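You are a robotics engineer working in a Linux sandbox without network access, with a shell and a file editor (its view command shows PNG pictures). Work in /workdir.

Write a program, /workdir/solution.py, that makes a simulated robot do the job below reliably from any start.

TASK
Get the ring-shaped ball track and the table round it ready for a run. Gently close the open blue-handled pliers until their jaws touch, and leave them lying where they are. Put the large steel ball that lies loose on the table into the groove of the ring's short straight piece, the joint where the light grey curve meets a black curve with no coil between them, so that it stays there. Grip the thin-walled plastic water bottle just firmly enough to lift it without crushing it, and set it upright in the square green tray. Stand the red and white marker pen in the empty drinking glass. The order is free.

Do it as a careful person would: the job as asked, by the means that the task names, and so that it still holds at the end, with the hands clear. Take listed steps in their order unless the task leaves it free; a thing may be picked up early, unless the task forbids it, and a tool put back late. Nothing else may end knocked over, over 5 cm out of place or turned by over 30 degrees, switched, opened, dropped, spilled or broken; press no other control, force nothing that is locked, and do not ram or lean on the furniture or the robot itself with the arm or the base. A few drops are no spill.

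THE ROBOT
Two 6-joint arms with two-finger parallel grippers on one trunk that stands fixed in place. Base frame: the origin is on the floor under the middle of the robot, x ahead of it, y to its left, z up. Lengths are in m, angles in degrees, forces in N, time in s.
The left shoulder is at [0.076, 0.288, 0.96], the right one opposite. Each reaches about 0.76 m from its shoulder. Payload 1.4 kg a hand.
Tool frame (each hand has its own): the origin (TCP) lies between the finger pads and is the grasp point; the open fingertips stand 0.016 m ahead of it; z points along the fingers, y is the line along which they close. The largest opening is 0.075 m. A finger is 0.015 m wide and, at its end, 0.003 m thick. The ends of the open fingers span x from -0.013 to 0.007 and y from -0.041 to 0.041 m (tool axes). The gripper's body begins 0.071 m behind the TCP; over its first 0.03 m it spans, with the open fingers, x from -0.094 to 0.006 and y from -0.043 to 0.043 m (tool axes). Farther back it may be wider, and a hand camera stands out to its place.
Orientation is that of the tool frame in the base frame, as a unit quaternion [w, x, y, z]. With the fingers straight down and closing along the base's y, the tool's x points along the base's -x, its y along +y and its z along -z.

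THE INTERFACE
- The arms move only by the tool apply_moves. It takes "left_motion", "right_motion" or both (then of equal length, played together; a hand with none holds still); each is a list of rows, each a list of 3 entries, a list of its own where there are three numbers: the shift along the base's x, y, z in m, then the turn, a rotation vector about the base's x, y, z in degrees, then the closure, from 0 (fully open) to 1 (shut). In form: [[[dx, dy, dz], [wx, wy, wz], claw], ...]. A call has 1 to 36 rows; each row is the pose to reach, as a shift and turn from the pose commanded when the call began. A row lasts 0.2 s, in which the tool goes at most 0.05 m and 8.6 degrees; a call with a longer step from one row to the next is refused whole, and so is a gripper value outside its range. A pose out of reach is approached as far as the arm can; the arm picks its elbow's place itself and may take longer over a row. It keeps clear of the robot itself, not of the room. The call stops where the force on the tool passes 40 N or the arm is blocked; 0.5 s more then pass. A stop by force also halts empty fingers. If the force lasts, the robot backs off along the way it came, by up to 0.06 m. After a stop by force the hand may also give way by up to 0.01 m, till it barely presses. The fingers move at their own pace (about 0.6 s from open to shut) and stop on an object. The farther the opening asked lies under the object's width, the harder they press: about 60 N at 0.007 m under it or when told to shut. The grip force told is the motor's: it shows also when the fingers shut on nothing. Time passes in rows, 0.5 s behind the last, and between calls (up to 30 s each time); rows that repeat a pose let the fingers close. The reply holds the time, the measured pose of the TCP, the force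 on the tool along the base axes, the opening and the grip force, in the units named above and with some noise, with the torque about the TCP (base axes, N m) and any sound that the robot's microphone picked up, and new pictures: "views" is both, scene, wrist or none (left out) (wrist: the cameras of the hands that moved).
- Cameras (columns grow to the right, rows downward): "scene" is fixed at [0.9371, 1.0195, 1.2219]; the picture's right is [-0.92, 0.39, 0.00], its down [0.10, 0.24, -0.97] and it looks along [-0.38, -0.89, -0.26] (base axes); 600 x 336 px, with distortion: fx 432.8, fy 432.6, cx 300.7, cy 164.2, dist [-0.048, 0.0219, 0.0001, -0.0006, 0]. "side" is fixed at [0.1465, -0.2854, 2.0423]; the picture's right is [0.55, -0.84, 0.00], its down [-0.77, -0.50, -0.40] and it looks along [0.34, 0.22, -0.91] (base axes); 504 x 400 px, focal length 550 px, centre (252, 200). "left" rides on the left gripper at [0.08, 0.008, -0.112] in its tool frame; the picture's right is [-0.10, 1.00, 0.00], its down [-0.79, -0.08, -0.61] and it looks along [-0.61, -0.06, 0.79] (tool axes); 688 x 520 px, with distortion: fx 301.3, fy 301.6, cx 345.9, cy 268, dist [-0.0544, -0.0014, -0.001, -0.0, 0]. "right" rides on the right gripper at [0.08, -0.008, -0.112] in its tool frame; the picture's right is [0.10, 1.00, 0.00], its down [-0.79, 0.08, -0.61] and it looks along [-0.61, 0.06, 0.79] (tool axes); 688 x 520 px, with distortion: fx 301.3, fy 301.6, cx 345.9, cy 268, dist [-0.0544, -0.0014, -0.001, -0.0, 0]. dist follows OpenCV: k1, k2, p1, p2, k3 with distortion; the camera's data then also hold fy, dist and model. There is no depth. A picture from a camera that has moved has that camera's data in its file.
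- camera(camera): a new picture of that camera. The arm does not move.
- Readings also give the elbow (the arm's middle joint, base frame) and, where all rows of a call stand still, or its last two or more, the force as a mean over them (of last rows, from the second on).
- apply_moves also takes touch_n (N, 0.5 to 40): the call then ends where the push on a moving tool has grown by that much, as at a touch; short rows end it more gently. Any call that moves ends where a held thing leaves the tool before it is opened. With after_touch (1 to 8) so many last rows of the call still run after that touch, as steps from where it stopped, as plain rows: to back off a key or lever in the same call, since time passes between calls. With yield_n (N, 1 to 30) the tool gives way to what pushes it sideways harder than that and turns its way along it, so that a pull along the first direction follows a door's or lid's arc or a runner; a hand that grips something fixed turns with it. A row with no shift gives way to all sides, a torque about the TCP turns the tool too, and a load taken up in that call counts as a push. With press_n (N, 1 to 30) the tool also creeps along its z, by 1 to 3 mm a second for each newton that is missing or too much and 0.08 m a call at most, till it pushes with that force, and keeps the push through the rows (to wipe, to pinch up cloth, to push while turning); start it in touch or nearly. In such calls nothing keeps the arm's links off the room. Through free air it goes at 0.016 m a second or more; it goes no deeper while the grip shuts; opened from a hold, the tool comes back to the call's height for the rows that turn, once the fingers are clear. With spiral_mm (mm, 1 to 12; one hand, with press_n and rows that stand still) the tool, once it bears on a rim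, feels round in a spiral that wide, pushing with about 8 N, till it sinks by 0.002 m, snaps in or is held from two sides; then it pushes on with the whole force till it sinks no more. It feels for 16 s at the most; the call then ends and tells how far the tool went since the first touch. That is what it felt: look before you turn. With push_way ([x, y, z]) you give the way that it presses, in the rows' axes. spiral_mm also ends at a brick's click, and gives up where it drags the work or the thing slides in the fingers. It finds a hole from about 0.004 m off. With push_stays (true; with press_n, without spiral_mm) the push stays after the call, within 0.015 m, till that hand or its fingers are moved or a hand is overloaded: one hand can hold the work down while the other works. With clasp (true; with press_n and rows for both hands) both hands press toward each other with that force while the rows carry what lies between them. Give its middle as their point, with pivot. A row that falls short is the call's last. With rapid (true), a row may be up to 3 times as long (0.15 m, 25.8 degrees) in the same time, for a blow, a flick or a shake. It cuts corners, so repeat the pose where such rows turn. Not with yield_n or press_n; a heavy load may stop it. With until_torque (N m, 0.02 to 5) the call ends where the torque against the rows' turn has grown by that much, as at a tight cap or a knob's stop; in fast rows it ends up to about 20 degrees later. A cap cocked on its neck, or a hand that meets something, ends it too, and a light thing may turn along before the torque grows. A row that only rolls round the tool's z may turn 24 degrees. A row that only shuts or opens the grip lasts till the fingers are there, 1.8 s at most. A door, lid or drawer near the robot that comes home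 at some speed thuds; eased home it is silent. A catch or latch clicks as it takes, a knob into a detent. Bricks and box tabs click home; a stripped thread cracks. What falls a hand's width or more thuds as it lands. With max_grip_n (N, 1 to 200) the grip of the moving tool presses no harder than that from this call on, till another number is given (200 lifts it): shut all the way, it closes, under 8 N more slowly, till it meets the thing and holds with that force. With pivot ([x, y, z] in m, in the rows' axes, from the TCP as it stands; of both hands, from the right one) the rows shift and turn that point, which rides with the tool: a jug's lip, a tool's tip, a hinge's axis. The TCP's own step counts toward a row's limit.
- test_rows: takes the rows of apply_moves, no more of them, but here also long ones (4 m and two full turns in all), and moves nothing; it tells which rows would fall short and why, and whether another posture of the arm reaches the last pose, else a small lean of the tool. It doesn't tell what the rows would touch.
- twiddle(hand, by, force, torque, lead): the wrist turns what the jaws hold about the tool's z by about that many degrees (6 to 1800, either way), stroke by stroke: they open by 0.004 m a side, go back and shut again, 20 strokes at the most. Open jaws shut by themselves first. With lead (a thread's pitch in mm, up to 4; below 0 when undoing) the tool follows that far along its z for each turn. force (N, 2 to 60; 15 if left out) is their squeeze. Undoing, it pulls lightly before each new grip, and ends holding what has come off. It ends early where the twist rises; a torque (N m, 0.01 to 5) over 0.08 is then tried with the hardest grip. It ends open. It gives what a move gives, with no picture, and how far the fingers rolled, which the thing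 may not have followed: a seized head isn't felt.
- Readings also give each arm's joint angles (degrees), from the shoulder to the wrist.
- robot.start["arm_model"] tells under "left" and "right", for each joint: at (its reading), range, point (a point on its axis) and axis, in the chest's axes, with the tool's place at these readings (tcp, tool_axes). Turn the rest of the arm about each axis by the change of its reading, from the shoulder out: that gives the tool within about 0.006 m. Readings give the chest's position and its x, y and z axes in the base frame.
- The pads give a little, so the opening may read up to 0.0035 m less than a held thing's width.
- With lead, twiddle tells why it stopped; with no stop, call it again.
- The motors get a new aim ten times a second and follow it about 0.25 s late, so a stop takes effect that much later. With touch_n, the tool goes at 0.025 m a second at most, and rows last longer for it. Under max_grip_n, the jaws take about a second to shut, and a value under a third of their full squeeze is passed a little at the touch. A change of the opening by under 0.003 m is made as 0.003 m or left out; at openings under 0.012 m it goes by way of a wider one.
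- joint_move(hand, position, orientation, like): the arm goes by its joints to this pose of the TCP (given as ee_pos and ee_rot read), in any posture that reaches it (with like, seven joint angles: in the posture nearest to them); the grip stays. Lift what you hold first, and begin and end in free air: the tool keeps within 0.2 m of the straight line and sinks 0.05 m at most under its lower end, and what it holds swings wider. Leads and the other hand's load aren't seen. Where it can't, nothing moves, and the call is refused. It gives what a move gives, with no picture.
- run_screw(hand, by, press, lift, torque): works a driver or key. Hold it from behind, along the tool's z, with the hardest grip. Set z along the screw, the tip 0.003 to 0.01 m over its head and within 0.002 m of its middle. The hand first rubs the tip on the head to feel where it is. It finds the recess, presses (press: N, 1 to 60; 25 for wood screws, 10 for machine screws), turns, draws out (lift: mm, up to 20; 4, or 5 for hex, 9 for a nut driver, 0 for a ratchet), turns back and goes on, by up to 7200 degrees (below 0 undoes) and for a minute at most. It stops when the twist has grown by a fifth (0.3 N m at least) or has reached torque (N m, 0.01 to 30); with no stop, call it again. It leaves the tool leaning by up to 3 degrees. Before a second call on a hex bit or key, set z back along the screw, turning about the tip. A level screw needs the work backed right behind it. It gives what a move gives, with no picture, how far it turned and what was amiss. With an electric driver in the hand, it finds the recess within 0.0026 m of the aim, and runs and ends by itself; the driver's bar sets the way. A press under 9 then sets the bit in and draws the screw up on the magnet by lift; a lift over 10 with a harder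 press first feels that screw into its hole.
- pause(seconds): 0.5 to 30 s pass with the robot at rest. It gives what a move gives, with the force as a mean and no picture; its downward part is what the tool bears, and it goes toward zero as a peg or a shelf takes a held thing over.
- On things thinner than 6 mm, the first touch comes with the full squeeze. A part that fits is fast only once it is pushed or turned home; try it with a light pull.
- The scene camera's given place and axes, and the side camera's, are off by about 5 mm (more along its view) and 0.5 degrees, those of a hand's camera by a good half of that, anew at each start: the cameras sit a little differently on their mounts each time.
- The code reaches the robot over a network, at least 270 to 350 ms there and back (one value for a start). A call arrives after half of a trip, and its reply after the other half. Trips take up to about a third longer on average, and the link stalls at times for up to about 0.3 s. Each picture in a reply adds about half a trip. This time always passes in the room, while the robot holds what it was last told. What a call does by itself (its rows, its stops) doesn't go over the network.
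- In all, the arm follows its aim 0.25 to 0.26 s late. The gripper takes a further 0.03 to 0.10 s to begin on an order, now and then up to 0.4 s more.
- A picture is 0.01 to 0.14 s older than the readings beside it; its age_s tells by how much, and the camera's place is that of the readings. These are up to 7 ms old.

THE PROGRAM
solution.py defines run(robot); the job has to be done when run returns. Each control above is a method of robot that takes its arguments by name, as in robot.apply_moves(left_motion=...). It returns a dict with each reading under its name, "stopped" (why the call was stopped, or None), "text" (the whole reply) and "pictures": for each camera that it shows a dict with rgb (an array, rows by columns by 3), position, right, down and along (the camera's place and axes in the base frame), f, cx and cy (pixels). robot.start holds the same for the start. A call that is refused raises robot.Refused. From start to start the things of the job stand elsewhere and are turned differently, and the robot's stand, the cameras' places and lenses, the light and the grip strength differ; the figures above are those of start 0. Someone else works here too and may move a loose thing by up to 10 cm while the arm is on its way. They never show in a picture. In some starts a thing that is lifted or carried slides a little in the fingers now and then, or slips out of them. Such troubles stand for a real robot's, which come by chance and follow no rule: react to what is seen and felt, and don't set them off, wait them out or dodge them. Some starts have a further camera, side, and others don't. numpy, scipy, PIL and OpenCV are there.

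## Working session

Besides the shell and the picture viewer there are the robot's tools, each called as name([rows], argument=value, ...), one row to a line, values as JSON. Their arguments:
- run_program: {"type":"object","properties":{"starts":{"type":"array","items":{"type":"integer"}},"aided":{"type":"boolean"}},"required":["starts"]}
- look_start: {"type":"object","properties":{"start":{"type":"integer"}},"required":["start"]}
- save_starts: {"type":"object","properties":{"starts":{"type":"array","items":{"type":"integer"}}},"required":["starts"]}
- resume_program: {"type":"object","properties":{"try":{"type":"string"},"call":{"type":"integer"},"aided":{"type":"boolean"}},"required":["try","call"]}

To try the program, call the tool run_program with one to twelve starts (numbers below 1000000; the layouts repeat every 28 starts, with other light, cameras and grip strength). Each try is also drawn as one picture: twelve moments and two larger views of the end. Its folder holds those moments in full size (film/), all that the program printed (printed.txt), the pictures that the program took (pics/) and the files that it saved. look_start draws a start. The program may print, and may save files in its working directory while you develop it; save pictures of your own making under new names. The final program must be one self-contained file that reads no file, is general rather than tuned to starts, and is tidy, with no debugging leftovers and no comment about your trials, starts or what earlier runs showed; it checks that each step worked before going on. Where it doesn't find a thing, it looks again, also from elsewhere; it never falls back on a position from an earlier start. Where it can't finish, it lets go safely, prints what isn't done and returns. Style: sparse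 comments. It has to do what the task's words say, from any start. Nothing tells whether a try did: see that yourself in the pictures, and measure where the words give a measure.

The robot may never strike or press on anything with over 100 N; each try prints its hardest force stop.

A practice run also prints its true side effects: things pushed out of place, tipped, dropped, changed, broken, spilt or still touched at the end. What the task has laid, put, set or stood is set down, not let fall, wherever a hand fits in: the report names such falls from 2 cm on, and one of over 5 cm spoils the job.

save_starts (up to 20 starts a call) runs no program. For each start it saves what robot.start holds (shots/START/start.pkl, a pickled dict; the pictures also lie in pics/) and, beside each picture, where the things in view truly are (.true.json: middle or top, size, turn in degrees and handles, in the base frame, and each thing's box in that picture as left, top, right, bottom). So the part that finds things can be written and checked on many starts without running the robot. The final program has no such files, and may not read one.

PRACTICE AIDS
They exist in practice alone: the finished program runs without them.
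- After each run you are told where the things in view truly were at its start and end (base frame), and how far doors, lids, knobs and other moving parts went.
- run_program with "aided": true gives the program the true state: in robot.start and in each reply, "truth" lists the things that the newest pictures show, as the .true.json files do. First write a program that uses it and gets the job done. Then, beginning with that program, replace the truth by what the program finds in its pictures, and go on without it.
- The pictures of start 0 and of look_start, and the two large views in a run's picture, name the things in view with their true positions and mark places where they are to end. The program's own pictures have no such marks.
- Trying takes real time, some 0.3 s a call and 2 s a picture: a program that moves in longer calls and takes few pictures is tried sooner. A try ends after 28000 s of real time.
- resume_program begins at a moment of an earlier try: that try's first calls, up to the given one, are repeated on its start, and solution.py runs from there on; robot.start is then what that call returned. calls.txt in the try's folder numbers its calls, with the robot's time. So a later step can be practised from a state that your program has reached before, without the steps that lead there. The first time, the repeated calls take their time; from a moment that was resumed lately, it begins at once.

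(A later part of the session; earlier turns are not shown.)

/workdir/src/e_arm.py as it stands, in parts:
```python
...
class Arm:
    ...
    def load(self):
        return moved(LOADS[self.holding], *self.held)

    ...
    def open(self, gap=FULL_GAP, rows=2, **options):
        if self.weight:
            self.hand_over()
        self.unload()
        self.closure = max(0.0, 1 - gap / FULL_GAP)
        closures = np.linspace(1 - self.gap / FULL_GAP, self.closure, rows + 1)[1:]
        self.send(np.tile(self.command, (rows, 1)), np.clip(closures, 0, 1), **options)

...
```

```bash
cd /workdir && cp -r src /tmp/src_024 && cat src/a_kin.py src/b_cal.py
```

```text
"""Closes the pliers, seats the ball, stands the pen in the glass and sets the bottle in the tray."""
from collections import Counter
from contextlib import suppress
from dataclasses import dataclass
from itertools import combinations, product

import cv2
import numpy as np
from scipy.sparse.csgraph import dijkstra
from scipy.spatial import Delaunay
from scipy.spatial.transform import Rotation

HANDS = ("left", "right")
SIDE = {"left": 1.0, "right": -1.0}
UP = np.array([0.0, 0.0, 1.0])

# Shapes of the things, in metres.
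BALL_RADIUS = 0.009
PEN_RADIUS, PEN_HALF = 0.009, 0.068
GLASS_RADIUS, GLASS_TOP, GLASS_FLOOR = 0.039, 0.092, 0.011
BOTTLE_RADIUS, BOTTLE_TOP, LID_RADIUS, LID_HEIGHT = 0.032, 0.216, 0.014, 0.206
TRAY_HALF, TRAY_TOP = 0.05, 0.02
# One handle of the shut pliers, from the pivot.
HANDLE = np.array([[-0.0185, 0.0104], [-0.0240, 0.0135], [-0.0326, 0.0179], [-0.0410, 0.0214], [-0.0494, 0.0244],
                   [-0.0574, 0.0262], [-0.0654, 0.0272], [-0.0730, 0.0269], [-0.0805, 0.0258], [-0.0873, 0.0243],
                   [-0.0920, 0.0232]])
STRAIGHT, CURVE_RADIUS, GROOVE_HEIGHT = 0.04, 0.15, 0.051
# Corners of the track's cross-section: inward from the groove, height, and the side that is solid.
TRACK_CORNERS = [(-0.033, 0.0, 1), (-0.033, 0.041, 1), (-0.01, 0.063, -1), (0.0095, 0.054, -1), (0.0235, 0.0385, -1),
                 (0.0235, 0.0, -1)]


class Failed(Exception):
    """A step did not work out."""


class NoWay(Failed):
    """No clear way was found for a step."""


class Blocked(Failed):
    """The loaded arm stayed too far from its command, which the robot then gave up."""


def unit(v):
    return v / np.maximum(np.linalg.norm(v, axis=-1, keepdims=True), 1e-12)


def norm(v):
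    return np.linalg.norm(v, axis=-1)


def turn(axis, degrees):
    a = np.radians(np.asarray(degrees, float))
    i, j = (axis + 1) % 3, (axis + 2) % 3
    m = np.zeros(a.shape + (3, 3))
    m[..., axis, axis] = 1
    m[..., i, i] = m[..., j, j] = np.cos(a)
    m[..., j, i] = np.sin(a)
    m[..., i, j] = -np.sin(a)
    return m


def level(degrees):
    return turn(2, degrees)[..., 0]


def bearing(v):
    return np.degrees(np.arctan2(v[..., 1], v[..., 0]))


def inverted(m):
    return np.swapaxes(m, -1, -2)


def rotvec(m):
    return Rotation.from_matrix(m).as_rotvec()


def rotmat(v):
    return Rotation.from_rotvec(v).as_matrix()


def grid(*axes):
    return np.array(list(product(*axes)), float)


def circle(radius, count=24):
    return radius * level(np.arange(count) * 360 / count)[:, :2]


# ---------------------------------------------------------------- kinematics

# Joints, in degrees: yaw, shoulder, elbow, wrist pitch, wrist swing, roll.
LOWER = np.array([-148.0, -88, 13.8, -88, -88, -118])
UPPER = np.array([148.0, 118, 175, 88, 88, 118])
UPPER_ARM = np.array([0, 0, 0.264])
FOREARM = np.array([0.245, 0, 0.06])
WRIST = np.array([0, 0, -0.074])
TOOL = np.array([0.044, 0, 0.1663])
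SHOULDER = np.array([0.02, 0, 0])
FINGERS_DOWN = np.diag([-1.0, 1, -1])


def arm_base(hand):
    return np.array([0.06, 0.3 * SIDE[hand], 0.96])


def from_reading(hand, r):
    s = SIDE[hand]
    return np.array([-s * r[0], r[1], r[3], r[4], s * (r[5] - 90), s * r[6]])


def to_reading(hand, q):
    s = SIDE[hand]
    return [float(a) for a in (-s * q[0], q[1], 0, q[2], q[3], 90 + s * q[4], s * q[5])]


def links(hand, q):
    """Origin and axes of the upper arm, forearm, wrist and tool."""
    yaw, shoulder, elbow, pitch, swing, roll = np.moveaxis(np.asarray(q, float), -1, 0)
    base = turn(2, yaw)
    r1 = base @ turn(1, shoulder)
    r2 = base @ turn(1, shoulder + elbow - 90)
    r3 = base @ turn(1, shoulder + elbow + pitch - 180)
    r4 = r3 @ turn(0, swing) @ turn(2, roll) @ FINGERS_DOWN
    p1 = arm_base(hand) + base @ SHOULDER
    p2 = p1 + r1 @ UPPER_ARM
    p3 = p2 + r2 @ FOREARM
    return (p1, r1), (p2, r2), (p3, r3), (p3 + r3 @ WRIST + r4 @ TOOL, r4)


def forward(hand, q):
    return links(hand, q)[3]


def inverse(hand, p, r):
    """Elbow-up joint angles for tool poses; NaN where out of reach."""
    w = p - r @ TOOL - arm_base(hand)
    yaw = bearing(w)
    m = turn(2, -yaw) @ r @ FINGERS_DOWN
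    lean = np.arctan2(m[..., 0, 2], m[..., 2, 2])
    lean = np.where(lean > np.pi / 2, lean - 2 * np.pi, lean)
    swing = -np.arcsin(np.clip(m[..., 1, 2], -1, 1))
    roll = np.arctan2(m[..., 1, 0], m[..., 1, 1])
    out = norm(w[..., :2]) - SHOULDER[0] - WRIST[2] * np.sin(lean)
    up = w[..., 2] - WRIST[2] * np.cos(lean)
    a, b = norm(UPPER_ARM), norm(FOREARM)
    cosine = (out**2 + up**2 - a * a - b * b) / (2 * a * b)
    bend = np.arccos(np.where(np.abs(cosine) <= 1, cosine, np.nan))
    shoulder = np.arctan2(out, up) - np.arctan2(b * np.sin(bend), a + b * np.cos(bend))
    elbow = bend + np.arctan2(FOREARM[2], FOREARM[0])
    rest = np.stack([shoulder, elbow, lean + np.pi - shoulder - elbow, swing, roll], -1)
    return np.concatenate([yaw[..., None], np.degrees(rest)], -1)


def tool_axes(heading, tilt, roll=0.0, swing=0.0):
    """Fingers tilted from straight down toward the heading."""
    return turn(2, heading) @ turn(1, -np.asarray(tilt)) @ turn(0, swing) @ turn(2, roll) @ FINGERS_DOWN


# ---------------------------------------------------------------- cameras and calibration

CAMERA_AT = {h: np.array([0.08, 0.008 * SIDE[h], -0.1112]) for h in HANDS}
FINGERTIPS = np.array([[0.0056, -0.0395, 0.0153], [0.0056, 0.0395, 0.0153]])
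# Errors of an arm: joint offsets (degrees), the camera mount's turn (degrees) and shift (mm), the give of
# shoulder, elbow and wrist under their own weight (degrees per N m), and the tool's shift at WORK_POSE (mm).
ARM_USUAL = np.r_[np.zeros(12), 0.03, 0.08, 0.25, np.zeros(3)]
ARM_SPREAD = np.array([0.6, 0.6, 0.8, 3.5, 2.0, 3.5, 0.3, 0.3, 0.3, 3.0, 3.0, 3.0, 0.03, 0.08, 0.15, 6.0, 6.0, 6.0])
WORK_POSE = np.array([15.0, 50, 85, 30, 0, 0])
POSTURE_SPREAD = np.r_[0.2, 0.2, 0.2, 0.4, 0.4, 0.4, np.full(9, 1e-4), 1.5, 1.5, 1.5]
PICTURE_SPREAD = np.array([0.0015] * 3 + [0.0004] * 3)


def joint_error(errors, q):
    shoulder, elbow, pitch = np.moveaxis(np.radians(q[..., 1:4]), -1, 0)
    on_wrist = 1.3 * np.sin(shoulder + elbow + pitch) * np.cos(np.radians(q[..., 4]))
    on_elbow = on_wrist + 4.4 * np.sin(shoulder + elbow - 0.24)
    on_shoulder = on_elbow + 7.8 * np.sin(shoulder)
    error = np.broadcast_to(errors[:6], q.shape).copy()
    error[..., 1:4] += errors[12:15] * np.stack([on_shoulder, on_elbow, on_wrist], -1)
    return error


def mirrored(hand, q):
    return np.asarray(q, float) * [-SIDE[hand], 1, 1, 1, -SIDE[hand], -SIDE[hand]]


def base_shift(hand, errors):
    q = mirrored(hand, WORK_POSE)
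    return errors[15:] / 1000 + forward(hand, q)[0] - forward(hand, q + joint_error(errors, q))[0]


def true_pose(hand, errors, q):
    p, r = forward(hand, q + joint_error(errors, q))
    return p + base_shift(hand, errors), r


class View:
    """A hand camera's picture with the pose it was taken from."""

    def __init__(self, hand, picture, reading, in_front=()):
        self.hand = hand
        self.rgb = np.ascontiguousarray(picture["rgb"])
        self.size = self.rgb.shape[1::-1]
        self.focal = np.array([picture["f"], picture.get("fy", picture["f"])])
        self.centre = np.array([picture["cx"], picture["cy"]])
        self.dist = np.array(picture.get("dist", np.zeros(5)), float)
        self.joints = from_reading(hand, reading[hand + "_joint angles"])
        self.gap = reading[hand + "_finger_gap"]
        read_axes = rotmat(rotvec(np.stack([picture[k] for k in ("right", "down", "along")], 1)))
        self.mount = forward(hand, self.joints)[1].T @ read_axes
        self.in_front = in_front
        self.cache = {}
        self.place(ARM_USUAL)

    def place(self, errors):
        self.errors = errors
        self.at, self.axes = self.pose_with(errors)

    def pose_with(self, errors):
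        p, r = true_pose(self.hand, errors, self.joints)
        return p + r @ (CAMERA_AT[self.hand] + errors[9:12] / 1000), r @ rotmat(np.radians(errors[6:9])) @ self.mount

    def pixels_on_tool(self, errors, points):
        p, r = true_pose(self.hand, errors, self.joints)
        at, axes = self.pose_with(errors)
        return self.pixels((p + points @ r.T - at) @ axes)

    def pixels(self, local):
        depth = np.maximum(local[..., 2], 1e-4)
        x, y = local[..., 0] / depth, local[..., 1] / depth
        k1, k2, p1, p2, k3 = self.dist
        r2 = np.minimum(x * x + y * y, 3.2)
        gain = 1 + r2 * (k1 + r2 * (k2 + r2 * k3))
        u = x * gain + 2 * p1 * x * y + p2 * (r2 + 2 * x * x)
        v = y * gain + 2 * p2 * x * y + p1 * (r2 + 2 * y * y)
        pixels = np.stack([u, v], -1) * self.focal + self.centre
        return np.where((x * x + y * y < 3.2)[..., None], pixels, -999.0)

    def project(self, points):
        return self.pixels((points - self.at) @ self.axes)

    def local_rays(self, pixels):
        matrix = np.array([[self.focal[0], 0, self.centre[0]], [0, self.focal[1], self.centre[1]], [0, 0, 1]])
        flat = cv2.undistortPoints(np.asarray(pixels, float).reshape(-1, 1, 2), matrix, self.dist)[:, 0]
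        return unit(np.c_[flat, np.ones(len(flat))])

    def layer(self, make):
        if make not in self.cache:
            self.cache[make] = make(self)
        return self.cache[make]


def hand_parts(gap):
    """Corner points, in the tool frame, of convex pieces that cover what a hand's camera sees of it."""
    profile = np.array([[0.007, 0.016, 0.003], [-0.009, 0.016, 0.003], [0.007, -0.056, 0.028],
                        [-0.05, -0.056, 0.028], [-0.088, -0.056, 0.006], [0.007, -0.066, 0.028]])
    parts = [grid([-0.094, 0.006], [-0.05, 0.05], [-0.062, -0.1])]
    for side in (-1, 1):
        parts.append(np.array([[x, side * (gap / 2 + k * t), z] for x, z, t in profile for k in (0, 1)]))
        parts.append(grid([-0.09, 0.007], [side * (gap / 2 + 0.028), 0], [-0.057, -0.07]))
    return parts


def unhidden(view):
    """1 where the picture is clear of the robot and what it holds."""
    mask = np.ones(view.size[::-1], np.uint8)
    for part in hand_parts(view.gap):
        pixels = view.pixels_on_tool(view.errors, part)
        cv2.fillConvexPoly(mask, cv2.convexHull(pixels[pixels[:, 0] > -900].round().astype(np.int32)), 0)
    for ball in view.in_front:
        local = (ball[:3] - view.at) @ view.axes
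        rim = view.pixels(local + ball[3] * circle(1, 8) @ np.linalg.svd(local[None])[2][1:])
        if (rim[:, 0] > -900).sum() > 2:
            cv2.fillConvexPoly(mask, cv2.convexHull(rim[rim[:, 0] > -900].round().astype(np.int32)), 0)
    return cv2.erode(mask, np.ones((7, 7), np.uint8))


def find_fingertips(views):
    """Pixels of the two open fingertips: the hand is what stays dark in all its pictures."""
    steady = np.percentile([v.rgb.max(2) for v in views], 70, axis=0).astype(np.float32)
    tips = []
    for guess in views[0].pixels_on_tool(ARM_USUAL, FINGERTIPS):
        x, y = np.round(guess).astype(int) - [32, 30]
        patch = cv2.resize(steady[y:y + 72, x:x + 64], None, fx=4, fy=4, interpolation=cv2.INTER_CUBIC)
        dark = patch < (np.percentile(patch[-24:], 10) + np.median(patch[:100])) / 2
        count, labels = cv2.connectedComponents(dark.astype(np.uint8))
        at_foot = np.bincount(labels[-1], minlength=count + 1)[1:]
        rows, columns = np.nonzero(labels == at_foot.argmax() + 1)
        if len(rows) < 500 or rows.min() < 3:
            return None
        top = rows <= np.sort(rows)[40] + 16
        tips.append(np.array([columns[top].mean(), rows[top].mean()]) / 4 - 0.375 + [x, y])
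    return np.array(tips)


def features(view):
    grey = cv2.GaussianBlur(cv2.cvtColor(view.rgb, cv2.COLOR_RGB2GRAY), (0, 0), 0.7)
    grey = cv2.createCLAHE(3, (6, 6)).apply(grey)
    sift = cv2.SIFT_create(2500, 3, 0.02, 10, 1.6, True)
    points, codes = sift.detectAndCompute(grey, cv2.erode(unhidden(view), np.ones((13, 13), np.uint8)))
    if len(points) < 8:
        return np.zeros((0, 3)), np.zeros((0, 128), np.float32)
    return view.local_rays([p.pt for p in points]), np.sqrt(codes / codes.sum(1, keepdims=True))


def match(a, b, gate):
    """Rays to the same spots in two views, sought within gate radians of the epipolar plane."""
    (rays_a, codes_a), (rays_b, codes_b) = a.layer(features), b.layer(features)
    if min(len(rays_a), len(rays_b)) < 8 or norm(b.at - a.at) < 0.02:
        return rays_a[:0], rays_b[:0]
    base = unit(b.at - a.at)
    da, db = (rays_a @ a.axes.T).astype(np.float32), (rays_b @ b.axes.T).astype(np.float32)
    likeness = codes_a @ codes_b.T
    likeness[np.abs(unit(np.cross(base, da)).astype(np.float32) @ db.T) > gate] = 0
    likeness[(da @ base)[:, None] < (db @ base)[None] - gate] = 0
    rows, best = np.arange(len(da)), likeness.argmax(1)
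    first = likeness[rows, best]
    mutual = first >= likeness.max(0)[best]
    likeness[rows, best] = 0
    keep = mutual & (first > 0.9) & (1 - first < 0.6 * (1 - likeness.max(1)))
    return rays_a[keep], rays_b[best[keep]]


def epipolar_misses(a, b, rays_a, rays_b):
    """Misses in pixels, and their slopes by the turn and shift of both cameras."""
    da, db, base = rays_a @ a.axes.T, rays_b @ b.axes.T, b.at - a.at
    across_a, across_b, normal = np.cross(db, base), np.cross(base, da), np.cross(da, db)
    size = np.maximum(np.hypot(norm(across_a), norm(across_b)), 0.2 * norm(base))[:, None]
    miss, on_a, on_b = (normal @ base)[:, None] / size, (da @ base)[:, None], (db @ base)[:, None]
    stretch = 2 * base - on_a * da - on_b * db
    slope = np.c_[np.cross(da, across_a), -normal, np.cross(db, across_b), normal]
    slope -= miss / size * np.c_[on_a * across_b, -stretch, -on_b * across_a, stretch]
    return a.focal[0] * miss[:, 0], a.focal[0] * slope / size


def crossing_heights(a, b, rays_a, rays_b):
    """Heights at which matched rays cross, with the same slopes, and how sure each height is."""
    def heights(move):
        da, db = rays_a @ (rotmat(move[:3]) @ a.axes).T, rays_b @ (rotmat(move[6:9]) @ b.axes).T
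        at, normal = a.at + move[3:6], np.cross(da, db)
        depth = np.sum(np.cross(b.at + move[9:] - at, db) * normal, 1) / (norm(normal) ** 2 + 1e-9)
        return at[2] + da[:, 2] * depth

    height = heights(np.zeros(12))
    slope = np.stack([(heights(step) - height) / 1e-5 for step in np.eye(12) * 1e-5], 1)
    return height, slope, 0.4 / a.focal[0] * norm(slope[:, [0, 1, 2, 6, 7, 8]]) + 0.0003


def pose_slope(view):
    """How the camera turns and shifts with each of its arm's errors."""
    at, axes = view.pose_with(view.errors)
    poses = [view.pose_with(view.errors + step) for step in np.eye(len(ARM_USUAL)) * 0.01]
    return np.array([np.r_[rotvec(r @ axes.T), p - at] for p, r in poses]).T / 0.01


def fingertip_misses(view, tips):
    def miss(errors):
        return (view.pixels_on_tool(errors, FINGERTIPS) - tips).ravel() / 0.4

    now = miss(view.errors)
    return now, np.stack([(miss(view.errors + step) - now) / 0.01 for step in np.eye(len(ARM_USUAL)) * 0.01], 1)


def robust(miss, slope):
    weight = 1 / (1 + miss * miss)
    return miss * weight, slope * weight[:, None]


def newton_step(terms):
    miss, slope = (np.concatenate(part) for part in zip(*terms))
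    return -np.linalg.solve(slope.T @ slope, slope.T @ miss)


class Calibration:
    """The arms' errors and the table's height that make the survey pictures agree."""

    def __init__(self, views):
        self.views = views
        size = len(ARM_USUAL)
        usual = np.r_[ARM_USUAL, ARM_USUAL, np.zeros(6 * len(views) + 1)]
        spread = np.r_[ARM_SPREAD, ARM_SPREAD, np.tile(PICTURE_SPREAD, len(views)), 1e3]
        self._apply(usual)
        own = [[view for view in views if view.hand == hand] for hand in HANDS]
        tips = [find_fingertips(group) for group in own]
        x = usual
        for fine, gate, scales in ((False, 0.25, np.geomspace(30, 1, 18)), (True, 0.008, np.geomspace(2, 0.8, 8))):
            pairs = [(i, j, *match(views[i], views[j], gate)) for i, j in combinations(range(len(views)), 2)]
            pairs = [pair for pair in pairs if len(pair[2]) >= 6]
            if fine:
                x[-1] = self._table_level(pairs)
            for scale in scales:
                slopes = np.zeros((len(views), 6, len(x)))
                for k, view in enumerate(views):
                    slopes[k, :, size * HANDS.index(view.hand) + np.arange(size)] = pose_slope(view).T
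                    slopes[k, :, 2 * size + 6 * k + np.arange(6)] = np.eye(6)
                terms = [((x - usual) / spread, np.diag(1 / spread))]
                for i, j, rays_a, rays_b in pairs:
                    both = np.r_[slopes[i], slopes[j]]
                    miss, slope = epipolar_misses(views[i], views[j], rays_a, rays_b)
                    terms.append(robust(miss / scale, slope @ both / scale))
                    if fine:
                        height, slope, doubt = crossing_heights(views[i], views[j], rays_a, rays_b)
                        slope = slope @ both - np.eye(len(x))[-1]
                        weight = (np.abs(miss) < 1.2) / (2 * scale * doubt)
                        terms.append(robust((height - x[-1]) * weight, slope * weight[:, None]))
                for n in range(2):
                    if tips[n] is not None:
                        miss, slope = fingertip_misses(own[n][0], tips[n])
                        terms.append((miss, np.pad(slope, ((0, 0), (n * size, len(x) - (n + 1) * size)))))
                x = x + newton_step(terms)
                self._apply(x)
        self._table_level(pairs)
        self.table = x[-1]

    def _apply(self, x):
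        size = len(ARM_USUAL)
        self.errors = dict(zip(HANDS, x[:2 * size].reshape(2, size)))
        for view, own in zip(self.views, x[2 * size:-1].reshape(-1, 6)):
            view.place(self.errors[view.hand])
            view.axes, view.at = rotmat(own[:3]) @ view.axes, view.at + own[3:]

    def _table_level(self, pairs):
        levels = np.arange(0.6, 0.9, 0.0005)
        votes = np.zeros(len(levels))
        for i, j, *rays in pairs:
            height, _, doubt = crossing_heights(self.views[i], self.views[j], *rays)
            good = (np.abs(epipolar_misses(self.views[i], self.views[j], *rays)[0]) < 0.8) & (doubt < 0.004)
            votes += np.exp(-0.5 * ((height[good] - levels[:, None]) / 0.002) ** 2).sum(1)
        self.support = votes.max()
        return levels[votes.argmax()]

    def locate(self, view):
        """Refits the arm's errors, for this picture's posture, to what the picture shares with the survey."""
        usual = self.errors[view.hand]
        view.place(usual)
        pairs = [(other, *match(view, other, 0.03)) for other in self.views]
        for scale in np.geomspace(5, 0.8, 9):
            miss, slope = (np.concatenate(part) for part in zip(*(epipolar_misses(view, *pair) for pair in pairs)))
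            prior = (view.errors - usual) / POSTURE_SPREAD, np.diag(1 / POSTURE_SPREAD)
            view.place(view.errors + newton_step([prior, robust(miss / scale, slope[:, :6] @ pose_slope(view) / scale)]))
        view.support = np.sum(np.abs(miss) < 1)
        if view.support < 40:
            view.place(usual)
```

View /workdir/runs/024_start453869/film.png

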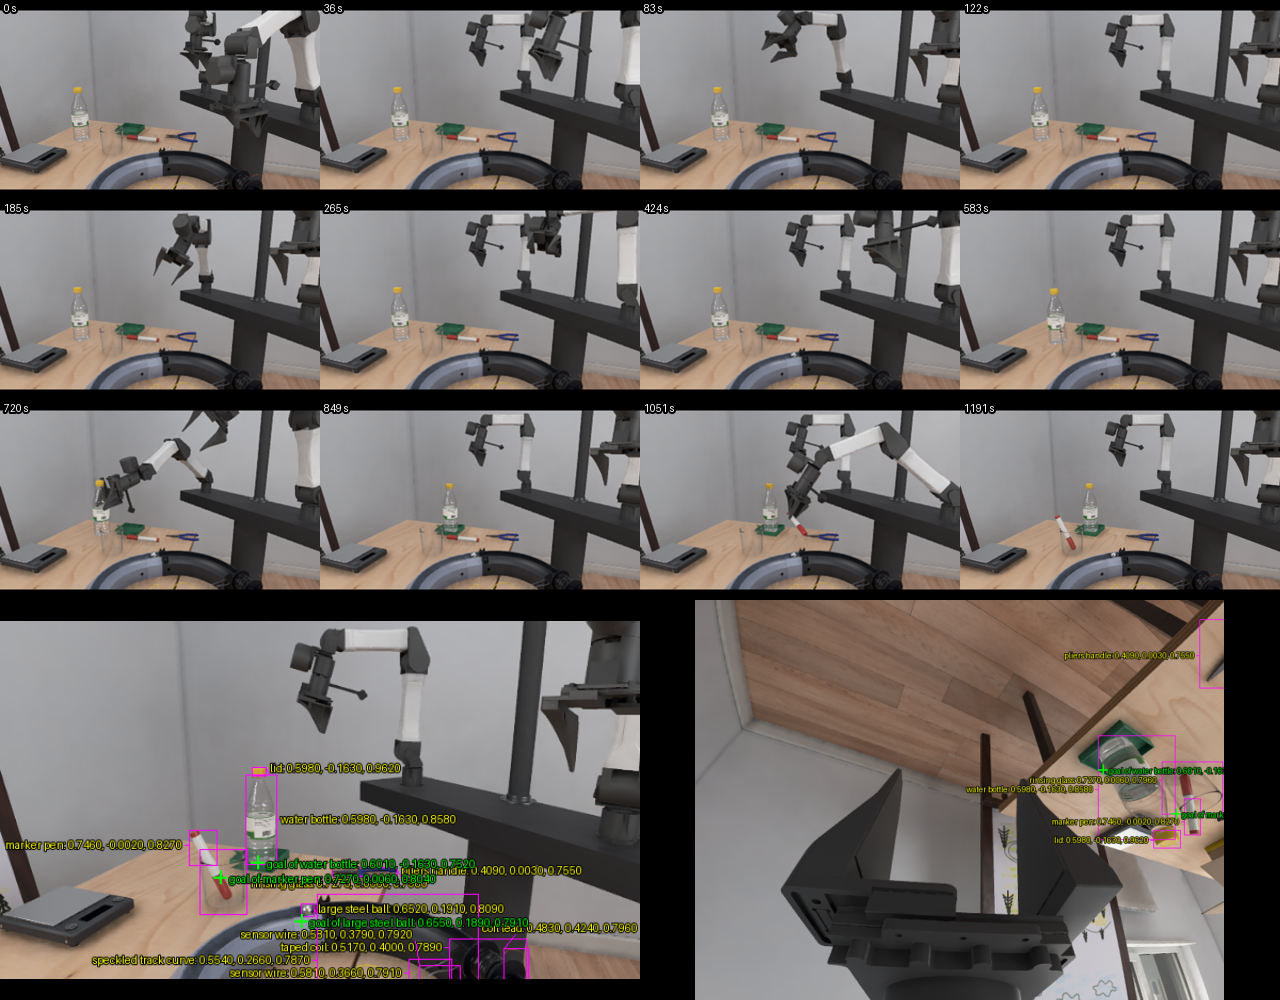

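```bash
cd /workdir && cat src/c_see.py src/d_solids.py
```

```text
# ---------------------------------------------------------------- finding things

@dataclass
class Thing:
    at: np.ndarray
    yaw: float = 0.0
    score: float = 0.0
    opening: float = 0.0

    def point(self, x, y=0.0, z=0.0):
        return self.at + turn(2, self.yaw) @ [x, y, z]


def tint(view):
    """Log colours relative to the wood."""
    logs = np.log(cv2.GaussianBlur(view.rgb.astype(np.float32), (0, 0), 0.6) + 10)
    some = logs[::4, ::4][view.layer(unhidden)[::4, ::4] > 0]
    r, g, b = some.T
    wood = (r - g > 0.04) & (r - g < 0.35) & (g - b > 0.02) & (g - b < 0.5) & (g > 4.3) & (r < 5.55)
    usual = np.median(some[wood], 0) if wood.sum() > 300 else np.log([190, 155, 130], dtype=np.float32)
    return np.moveaxis(logs - usual, -1, 0)


def ramp(value, low, high):
    return np.clip((value - low) / (high - low), 0, 1)


def red(view):
    r, g, b = view.layer(tint)
    return ramp(r - g, 0.15, 0.5) * ramp(g - b, 0.45, 0.25)


def green(view):
    r, g, b = view.layer(tint)
    return ramp(g - r, 0.3, 0.7) * ramp(g - b, -0.2, -0.05)


def blue(view):
    r, g, b = view.layer(tint)
    return ramp(b - g, 0.3, 0.7)


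def yellow(view):
    r, g, b = view.layer(tint)
    return ramp(g - b, 0.2, 0.6) * ramp(g - r, 0.3, 0.18)


def pale(view):
    r, g, b = view.layer(tint)
    return ramp(b - r, 0.05, 0.35)


def black(view):
    return ramp(view.layer(tint)[1], -0.5, -1.0)


def grey(view):
    return view.layer(pale) * (1 - view.layer(black))


def solid(view):
    return np.maximum(view.layer(pale), view.layer(black))


def hairline(view):
    return ramp(cv2.morphologyEx(view.layer(tint)[1], cv2.MORPH_BLACKHAT, np.ones((7, 7), np.uint8)), 0.03, 0.3)


# A pattern is a list of (layer, height, weight, points): where, in the thing's own frame, the layer
# should show (weight above 0) or should not (weight below 0).

def beside(curve, *offsets):
    """The curve moved to its left by each offset."""
    left = unit(np.gradient(curve, axis=0))[:, ::-1] * [-1, 1]
    return np.concatenate([curve + offset * left for offset in offsets])


def edge(layer, height, curve, offsets, weight=1.0):
    """The layer shows to the left of the curve and not to its right."""
    return [(layer, height, side * weight, beside(curve, *side * np.array(offsets))) for side in (1, -1)]


def stretch(x0, x1, y=0.0, count=8):
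    return np.c_[np.linspace(x0, x1, count), np.full(count, y)]


def tray_pattern():
    sides = [stretch(-0.043, 0.043, -TRAY_HALF, 5) @ turn(2, a)[:2, :2] for a in (0, 90, 180, 270)]
    pattern = [(green, 0.01, 4, 0.86 * np.concatenate(sides)), (green, 0.01, -4, circle(0.085, 12))]
    return pattern + [part for z in (0, TRAY_TOP) for side in sides for part in edge(green, z, side, (0.001, 0.003))]


def bottle_pattern():
    pattern = [(yellow, BOTTLE_TOP - 0.009, 2, circle(0.008, 8)), (yellow, BOTTLE_TOP - 0.009, -2, circle(0.04))]
    for z in (BOTTLE_TOP, BOTTLE_TOP - 0.02):
        pattern += [(yellow, z, 1, circle(0.0135)), (yellow, z, -1, circle(0.0175))]
    return pattern


def glass_pattern():
    around = np.r_[circle(GLASS_RADIUS - 0.004, 40), circle(GLASS_RADIUS + 0.004, 40)]
    return [(hairline, GLASS_TOP, 1, circle(GLASS_RADIUS, 60)), (hairline, GLASS_TOP, -1, around)]


def ball_pattern():
    # The ball mirrors the wood in its lower part, so its pale patch lies above its middle.
    patch, around = np.r_[circle(0.002, 6), circle(0.004, 12)], np.r_[circle(0.009), circle(0.012), circle(0.017)]
    return [(pale, 0.0125, 1, patch), (solid, 0.0125, -2, around)]


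def pen_pattern():
    cap, barrel = stretch(0.026, 0.066), stretch(-0.056, 0.016)
    ends = grid([-0.072, 0.072, -0.075, 0.075], [-0.004, 0.004])
    return [(red, PEN_RADIUS, 3, beside(cap, -0.007, -0.003, 0.003, 0.007)),
            (red, PEN_RADIUS, -2, beside(cap, -0.014, -0.011, 0.011, 0.014)),
            (red, PEN_RADIUS, 1, grid([-0.066, -0.063], [-0.004, 0.004])), (red, PEN_RADIUS, -1, ends),
            (red, PEN_RADIUS, -1, grid([-0.057, 0.018], [-0.004, 0.004])),
            (grey, PEN_RADIUS, 2, beside(barrel, -0.006, -0.002, 0.002, 0.006)),
            (grey, PEN_RADIUS, -2, beside(barrel, -0.014, -0.011, 0.011, 0.014))]


def pliers_handles(opening):
    handle = HANDLE @ turn(2, opening / 2)[:2, :2]
    return handle, handle * [1, -1]


def pliers_pattern(opening):
    jaw = stretch(0.008, 0.034, 0.002) @ turn(2, -opening / 2)[:2, :2]
    jaws, around = np.r_[jaw, circle(0.005, 8)], np.r_[beside(jaw, 0.007), circle(0.011)[4:9]]
    pattern = [(solid, 0.006, weight, np.r_[points, points * [1, -1]]) for weight, points in ((1.5, jaws), (-1.5, around))]
    for handle in pliers_handles(opening):
        beyond = [2 * handle[0] - handle[1], 2.5 * handle[-1] - 1.5 * handle[-2]]
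        pattern += [(blue, 0.005, 1, beside(handle, -0.003, 0, 0.003)),
                    (blue, 0.005, -1, np.r_[beside(handle, -0.0075, 0.0075), beyond])]
    return pattern


def track(inward, part, arc=38):
    """A line along the groove, moved inward; the origin is the middle of the straight piece."""
    if part == "straight":
        return stretch(-STRAIGHT / 2, STRAIGHT / 2, inward, 4)
    angles = np.linspace(*{"black": (-90 - arc, -100), "grey": (-87, arc - 90)}[part], 8)
    centre = [-STRAIGHT / 2 if part == "black" else STRAIGHT / 2, CURVE_RADIUS]
    return centre + (CURVE_RADIUS - inward) * level(angles)[:, :2]


def ring_pattern():
    both = [np.concatenate([track(y, part, 60) for part in ("black", "straight", "grey")]) for y in (-0.055, 0.05)]
    joint = [grid(-STRAIGHT / 2 + side * np.array([0.003, 0.007, 0.012]), [-0.028, -0.02]) for side in (-1, 1)]
    return [(black, 0.045, 2, beside(track(-0.005, "black", 60), -0.02, 0, 0.015)), (solid, 0.035, -2, both[0]),
            (grey, 0.045, 2, beside(track(-0.005, "grey", 60), -0.02, 0, 0.015)), (solid, 0.035, -2, both[1]),
            (black, 0.048, 1, joint[0]), (black, 0.048, -1, joint[1])]


def groove_pattern():
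    """The corners of the track's cross-section are its outline from one side or another."""
    pattern = []
    for inward, height, side in TRACK_CORNERS:
        line = np.concatenate([track(inward, part) for part in ("black", "straight", "grey")])
        pattern += edge(solid, height, line[::side], (0.0008, 0.002))
    for inward, height in ((-0.028, 0.046), (-0.018, 0.055), (0.018, 0.044)):
        pattern += edge(black, height, grid([-STRAIGHT / 2], [inward - 0.003, inward + 0.003]), (0.001, 0.003, 0.006), 0.2)
    return pattern


def evidence(views, layer, points):
    """From -1 to 1, whether the layer shows at points given for each view; 0 where they are hidden."""
    total, count = 0, 0
    for view, own in zip(views, points):
        pixels = view.project(own).astype(np.float32)
        seen = cv2.remap(view.layer(unhidden), pixels, None, cv2.INTER_NEAREST)
        total = total + seen * (2 * cv2.remap(view.layer(layer), pixels, None, cv2.INTER_LINEAR) - 1)
        count = count + seen
    return total / (np.maximum(count, 1) + np.float32(0.05 * (len(views) - 1)))


def search(patterns, views, centre, reach, step, yaws, allowed=None):
    """The best fit within reach of the centre; patterns maps each opening to its pattern."""
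    margin = int(max(norm(part[3]).max() for pattern in patterns.values() for part in pattern) / step) + 2
    size = 2 * int(reach / step) + 1
    ticks = step * (np.arange(size + 2 * margin) - size // 2 - margin)
    plane = (centre + np.stack(np.broadcast_arrays(ticks[:, None], ticks, 0), -1)).astype(np.float32)
    places = plane[margin:-margin, margin:-margin]
    barred = 0 if allowed is None else 2 * ~allowed(places)
    maps, best = {}, Thing(centre, score=-9)
    for (opening, pattern), yaw in product(patterns.items(), yaws):
        scores = np.zeros((size, size), np.float32)
        for layer, height, weight, points in pattern:
            if (layer, height) not in maps:
                maps[layer, height] = evidence(views, layer, [plane + height * UP] * len(views))
            cells = np.round(points @ turn(2, yaw)[:2, :2].T / step).astype(int) + margin
            scores += weight / len(cells) * sum(maps[layer, height][i:i + size, j:j + size] for i, j in cells)
        scores = scores / sum(abs(part[2]) for part in pattern) - barred
        cell = np.unravel_index(scores.argmax(), scores.shape)
        if scores[cell] > best.score:
            best = Thing(places[cell].astype(float), float(yaw), float(scores[cell]), opening)
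    return best


def lid_ray(view, lid, within):
    """The ray to the bottle's lid, if it shows near the given place; from below, it is a mere crescent."""
    scale = view.focal[0] / norm(lid - view.at)
    mask = cv2.morphologyEx((view.layer(yellow) > 0.4).astype(np.uint8), cv2.MORPH_CLOSE, np.ones((5, 5), np.uint8))
    _, _, stats, middles = cv2.connectedComponentsWithStats(mask)
    sizes = stats[:, cv2.CC_STAT_AREA] / (np.pi * (LID_RADIUS * scale) ** 2)
    sizes *= (sizes < 2.7) & (norm(middles - view.project(lid)) < within * scale)
    return view.axes @ view.local_rays(middles[sizes.argmax()])[0] if sizes.max() > 0.15 else None


def pen_scores(views, middles, axes):
    """How well pens with these middles and axes, either way round, fit the red in the pictures."""
    middles, axes = np.r_[middles, middles][:, None], np.r_[axes, -axes][:, None]
    sides = [unit(np.cross(axes, middles - view.at)) for view in views]
    parts = [part[2:] for part in pen_pattern() if part[0] is red]
    scores = sum(weight * evidence(views, red, [middles + on[:, :1] * axes + on[:, 1:] * side for side in sides]).mean(1)
                 for weight, on in parts)
    return scores.reshape(2, -1).max(0) / sum(abs(weight) for weight, _ in parts)


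def find_standing_pen(views, glass):
    disc = grid(np.linspace(-0.03, 0.03, 11), np.linspace(-0.03, 0.03, 11), [0])
    disc = disc[norm(disc) < 0.031]
    feet = np.repeat(disc, len(disc), 0) + glass.point(0, 0, GLASS_FLOOR + 0.004)
    axes = unit(np.tile(disc, (len(disc), 1)) + glass.point(0, 0, GLASS_TOP) - feet)
    scores = pen_scores(views, feet + PEN_HALF * axes, axes)
    return Thing(glass.at, bearing(axes[scores.argmax()]), scores.max()) if scores.max() > 0.3 else None


def find_seated_ball(views, ring):
    """The ball is a bright break in the dark band of the straight piece's groove."""
    places = ring.at + grid(np.linspace(-0.018, 0.018, 19), (-0.002, 0, 0.002, 0.004), [0.06]) @ turn(2, ring.yaw).T
    probes = places[:, None] + np.outer([-0.017, -0.014, -0.003, 0.003, 0.014, 0.017], level(ring.yaw))
    before, middle, behind = evidence(views, black, [probes] * len(views)).reshape(-1, 3, 2).mean(2).T
    scores = (np.minimum(before, behind) - middle) / 2
    return Thing(places[scores.argmax()] - BALL_RADIUS * UP, 0, scores.max()) if scores.max() > 0.35 else None


def tray_in_place(view, tray):
    """Whether green shows along the tray's edges wherever they are in sight."""
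    edges = [stretch(-0.045, 0.045, 0.045, 10) @ turn(2, tray.yaw + a)[:2, :2] for a in (0, 90, 180, 270)]
    points = np.array([tray.at + np.c_[edge, np.full(10, z)] for edge in edges for z in (0.004, TRAY_TOP - 0.003)])
    seen = evidence([view], green, [points])
    return np.sum(seen < -0.6) < 0.2 * np.sum(seen != 0)


@dataclass
class Kind:
    patterns: dict
    turns: float = 0
    least: float = 0.4
    least_close: float = 0.3
    fine: dict = None


KINDS = {
    "ring": Kind({0: ring_pattern()}, 360, 0.4, fine={0: groove_pattern()}),
    "tray": Kind({0: tray_pattern()}, 90, 0.25),
    "bottle": Kind({0: bottle_pattern()}, 0, 0.3),
    "glass": Kind({0: glass_pattern()}, 0, 0.2, 0.2),
    "pen": Kind({0: pen_pattern()}, 360, 0.45),
    "pliers": Kind({a: pliers_pattern(a) for a in (3, 14, 25)}, 360, 0.3,
                   fine={a: pliers_pattern(a) for a in range(-2, 33, 2)}),
    "ball": Kind({0: ball_pattern()}, 0, 0.62, 0.45),
}


def find(name, views, centre, reach, allowed=None):
    kind = KINDS[name]
    rough = search(kind.patterns, views, centre, reach, 0.003 if kind.turns else 0.0015,
                   np.arange(0, max(kind.turns, 1), 5), allowed)
    if rough.score < kind.least:
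        return None
    yaws = rough.yaw + (np.arange(-5, 5.1, 0.5) if kind.turns else np.zeros(1))
    thing = search(kind.fine or kind.patterns, views, rough.at, 0.009, 0.0006, yaws)
    thing.score = rough.score
    return thing


def find_close(name, view, old):
    """A thing as a close view shows it near its known place, if it does."""
    kind = KINDS[name]
    yaws = old.yaw + (np.arange(-8, 8.1, 1) if kind.turns else np.zeros(1))
    new = search(kind.fine or kind.patterns, [view], old.at, 0.012, 0.0008, yaws)
    if name == "pen":
        # Its ends may lie outside the picture, so only a large shift along it is believed.
        if search(kind.patterns, [view], old.at, 0.05, 0.001, [new.yaw]).score > new.score + 0.15:
            return None
        new.at -= level(new.yaw) * ((new.at - old.at) @ level(new.yaw))
    return new if new.score > kind.least_close else None


# ---------------------------------------------------------------- obstacles

# The robot is covered by balls (x, y, z, radius); a solid is a function that gives the distance to it.
FINGER = np.array([[x, radius, z, radius]
                   for z, back, radius in ((0.014, -0.007, 0.002), (0.007, -0.012, 0.002), (-0.003, -0.02, 0.003),
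                                           (-0.015, -0.032, 0.004), (-0.029, -0.05, 0.007), (-0.046, -0.082, 0.012))
                   for x in np.linspace(back + radius, 0.007 - radius, 3 if z > -0.01 else 4)])
PALM = np.r_[grid(np.linspace(-0.082, -0.006, 4), np.linspace(-0.038, 0.038, 4), [-0.073], [0.015]),
             grid([-0.044], [0], [-0.1, -0.125, -0.15, -0.175], [0.032]), [[-0.083, 0, -0.098, 0.02]],
             grid([0.02, 0.05], [0], [-0.13], [0.015]), grid([0.086], [-0.008, 0.008], [-0.12], [0.019])]
UPPER_ARM_BALLS = grid([0], [0], [0.1, 0.18, 0.264], [0.05])
FOREARM_BALLS = np.r_[grid([0.05, 0.1, 0.15, 0.2], [0], [0.06], [0.042]), [[0.245, 0, 0.06, 0.04]]]
WRIST_BALLS = np.array([[0, 0, -0.074, 0.038], [0.065, 0, -0.074, 0.036], [0.04, 0, -0.03, 0.03]])
LOADS = {
    None: np.zeros((0, 4)),
    "ball": np.array([[0, 0, BALL_RADIUS, BALL_RADIUS]]),
    "pen": grid(np.linspace(PEN_RADIUS - PEN_HALF, PEN_HALF - PEN_RADIUS, 11), [0], [PEN_RADIUS], [PEN_RADIUS]),
    "bottle": np.r_[np.c_[circle(0.026, 10), np.full((10, 2), 0.006)], grid([0], [0], np.arange(0.033, 0.13, 0.024), [0.033]),
                    [[0, 0, 0.16, 0.025], [0, 0, 0.198, 0.02]]],
}


def moved(balls, p, r):
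    centres = p[..., None, :] + balls[:, :3] @ inverted(r)
    return np.concatenate([centres, np.broadcast_to(balls[:, 3:], centres.shape[:-1] + (1,))], -1)


def finger_balls(gap):
    one = FINGER + [0, gap / 2, 0, 0]
    return np.r_[one, one * [1, -1, 1, 1]]


def post(a, b, radius, height, wall=None):
    """An upright solid around the line from a to b on the table; hollow if its wall's thickness is given."""
    def distance(points):
        along, offset = (b - a)[:2], (points - a)[..., :2]
        share = np.clip(offset @ along / (along @ along + 1e-12), 0, 1)
        side = norm(offset - share[..., None] * along) - radius
        side = side if wall is None else np.abs(side + wall / 2) - wall / 2
        above = points[..., 2] - a[2] - height
        return np.where((side > 0) & (above > 0), np.hypot(side, above), np.maximum(side, above))

    return distance


def track_solid(ring):
    corners = np.array(TRACK_CORNERS)[:, :2]
    normals = unit(np.diff(corners, axis=0))[:, ::-1] * [-1, 1]

    def distance(points):
        local = (points - ring.point(0, CURVE_RADIUS + STRAIGHT / 2)) @ turn(2, ring.yaw)
        inward = CURVE_RADIUS - norm(np.maximum(np.abs(local[..., :2]) - STRAIGHT / 2, 0))
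        section = np.stack([inward, local[..., 2]], -1)
        return (section @ normals.T - np.sum(corners[:-1] * normals, 1)).max(-1)

    return distance


def solids_of(name, thing):
    point, at = thing.point, thing.at
    if name == "ring":
        reach = CURVE_RADIUS + STRAIGHT / 2
        coils = [point(-reach, reach), point(reach, reach), point(0, 2 * reach)]
        return [track_solid(thing), post(point(0, reach), point(0, reach), 0.11, 0.07),
                post(point(-0.031, -0.013), point(-0.031, -0.02), 0.007, 0.073),
                post(point(-0.031, 0.019), point(-0.031, 0.019), 0.007, 0.06)] + [post(c, c, 0.045, 0.08) for c in coils]
    if name == "tray":
        corners = [point(*corner) for corner in (TRAY_HALF - 0.002) * np.array([[1, 1], [1, -1], [-1, -1], [-1, 1]])]
        return [post(corners[k - 1], corners[k], 0.002, TRAY_TOP) for k in range(4)]
    if name == "bottle":
        return [post(at, at, radius, height) for radius, height in ((BOTTLE_RADIUS, 0.14), (0.027, 0.17), (0.018, BOTTLE_TOP))]
    if name == "glass":
        return [post(at, at, GLASS_RADIUS + 0.001, GLASS_TOP, wall=0.004)]
    if name == "pen":
        return [post(point(-0.06), point(0.06), PEN_RADIUS, 2 * PEN_RADIUS)]
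    if name == "standing pen":
        return [post(point(0.02), point(0.05), 0.014, 0.135)]
    if name in ("ball", "seated ball"):
        return [post(at, at, BALL_RADIUS, 2 * BALL_RADIUS)]
    handles = [[point(*handle[k]) for k in (0, 4, 7, -1)] for handle in pliers_handles(thing.opening)]
    return [post(at, point(0.034), 0.01, 0.008)] + [post(h[k], h[k + 1], 0.005, 0.01) for h in handles for k in range(3)]


def balls_solid(balls):
    def distance(points):
        squares = np.sum(points**2, -1)[..., None] - 2 * points @ balls[:, :3].T + np.sum(balls[:, :3] ** 2, 1)
        return (np.sqrt(np.abs(squares)) - balls[:, 3]).min(-1)

    return distance


def clearance(balls, solids):
    return np.min([(solid(balls[..., :3]) - balls[..., 3]).min(-1) for solid in solids], 0)
```

```bash
cd /workdir && ls runs | tr '\n' ' ' | cut -c1-1500; echo; ls dev | tr '\n' ' '; echo; python3 - <<'E'
import json,glob
seen={}
for f in glob.glob('shots/*/pics/*.true.json')+glob.glob('shots/*/*.true.json'):
    d=json.load(open(f))
    L=d if isinstance(d,list) else d.get('things',d)
    for t in L:
        n=t.get('name') if isinstance(t,dict) else t
        if isinstance(t,dict) and ('ball' in n or 'groove' in n or 'straight' in n) and n not in seen: seen[n]=t
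for k,v in seen.items(): print(v)
E
```

```text
003_start0 004_start0 004_start1 004_start4 005_start0 005_start1 006_start0 007_start0 008_start11 008_start16 008_start17 008_start18 008_start2 008_start21 008_start3 008_start5 008_start6 008_start7 009_start3 010_start3 011_start1 012_start2 012_start4 012_start5 013_start2 014_start5 015_start112 015_start115 015_start119 015_start122 015_start126 015_start133 016_start115 017_start115 018_start115 018_start119 018_start123 018_start128 018_start129 018_start130 018_start133 018_start140 019_start115 020_start143 020_start148 020_start149 020_start152 020_start153 020_start155 020_start158 020_start159 020_start160 020_start162 020_start163 020_start165 021_start1010 021_start143 021_start148 021_start162 021_start165 021_start192 021_start194 021_start195 021_start2022 021_start3019 021_start40012 021_start500017 022_start1010 023_start209144 023_start289223 023_start453869 023_start458397 023_start470120 023_start54607 023_start659289 023_start683634 023_start855828 023_start862136 023_start96554 023_start974011 024_start149261 024_start2235 024_start268524 024_start41572 024_start453869 024_start481463 024_start587486 024_start686153 024_start68981 024_start862136 024_start864309 024_start891457 

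005_start0.cal 005_start0.cal2 005_start0.gt 005_start0.things 005_start1.cal 005_start1.cal2 005_start1.gt 005_start1.things 006_start0.cal2 006_start0.free 006_start0.things 008_start11.cal2 008_start11.free 008_start11.things 008_start16.cal2 008_start16.free 008_start16.things 008_start17.cal2 008_start17.free 008_start17.things 008_start18.cal2 008_start18.free 008_start18.things 008_start2.cal2 008_start2.free 008_start2.things 008_start21.cal2 008_start21.free 008_start21.things 008_start3.cal2 008_start3.free 008_start5.cal2 008_start5.free 008_start5.things 008_start6.cal2 008_start6.free 008_start6.things 008_start7.cal2 008_start7.free 008_start7.things 009_start3.free 011_start1.cal2 011_start1.things 012.loc build.sh calls.py core0.py ed.py gauge.py guard.py k0.py kinfit.py leads.py lib.py lib0.py mock.py mock0.py mont.py notes.py rec.py restore.py sfm.py summ.py t_block.py t_block2.py t_cal.py t_close.py t_conf.py t_elbow.py t_free.py t_len.py t_lid.py t_model.py t_moved.py t_obj.py t_pen.py t_place.py t_place2.py t_ring.py t_ring2.py t_seat.py t_see.py t_survey.py t_tip.py t_tray.py t_turn.py truth.py x1.py x2.py x3.py x4.py x5.py x6.py x7.py y1.py y2.py y3.py y4.py y5.py y6.py z1.py z2.py z3.py 
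{'name': 'large steel ball', 'centre': [0.569, 0.059, 0.759], 'size': [0.018, 0.018, 0.018], 'yaw': 5.0, 'tilt': 0, 'foot_top_z': [0.75, 0.768], 'box': [197, 272, 207, 282]}
{'name': 'straight track groove', 'top': [0.69, 0.156, 0.791], 'size': [0.04, 0.017], 'yaw': -10.0}
{'name': 'steel ball', 'centre': [0.514, 0.376, 0.798], 'size': [0.014, 0.014, 0.014], 'yaw': -135.0, 'tilt': 0, 'foot_top_z': [0.791, 0.805], 'box': [144, 322, 151, 328]}
{'name': 'straight track piece', 'centre': [0.619, 0.223, 0.781], 'size': [0.043, 0.058, 0.063], 'yaw': -10.0, 'tilt': 0, 'foot_top_z': [0.75, 0.813], 'box': [230, 129, 255, 157]}
```

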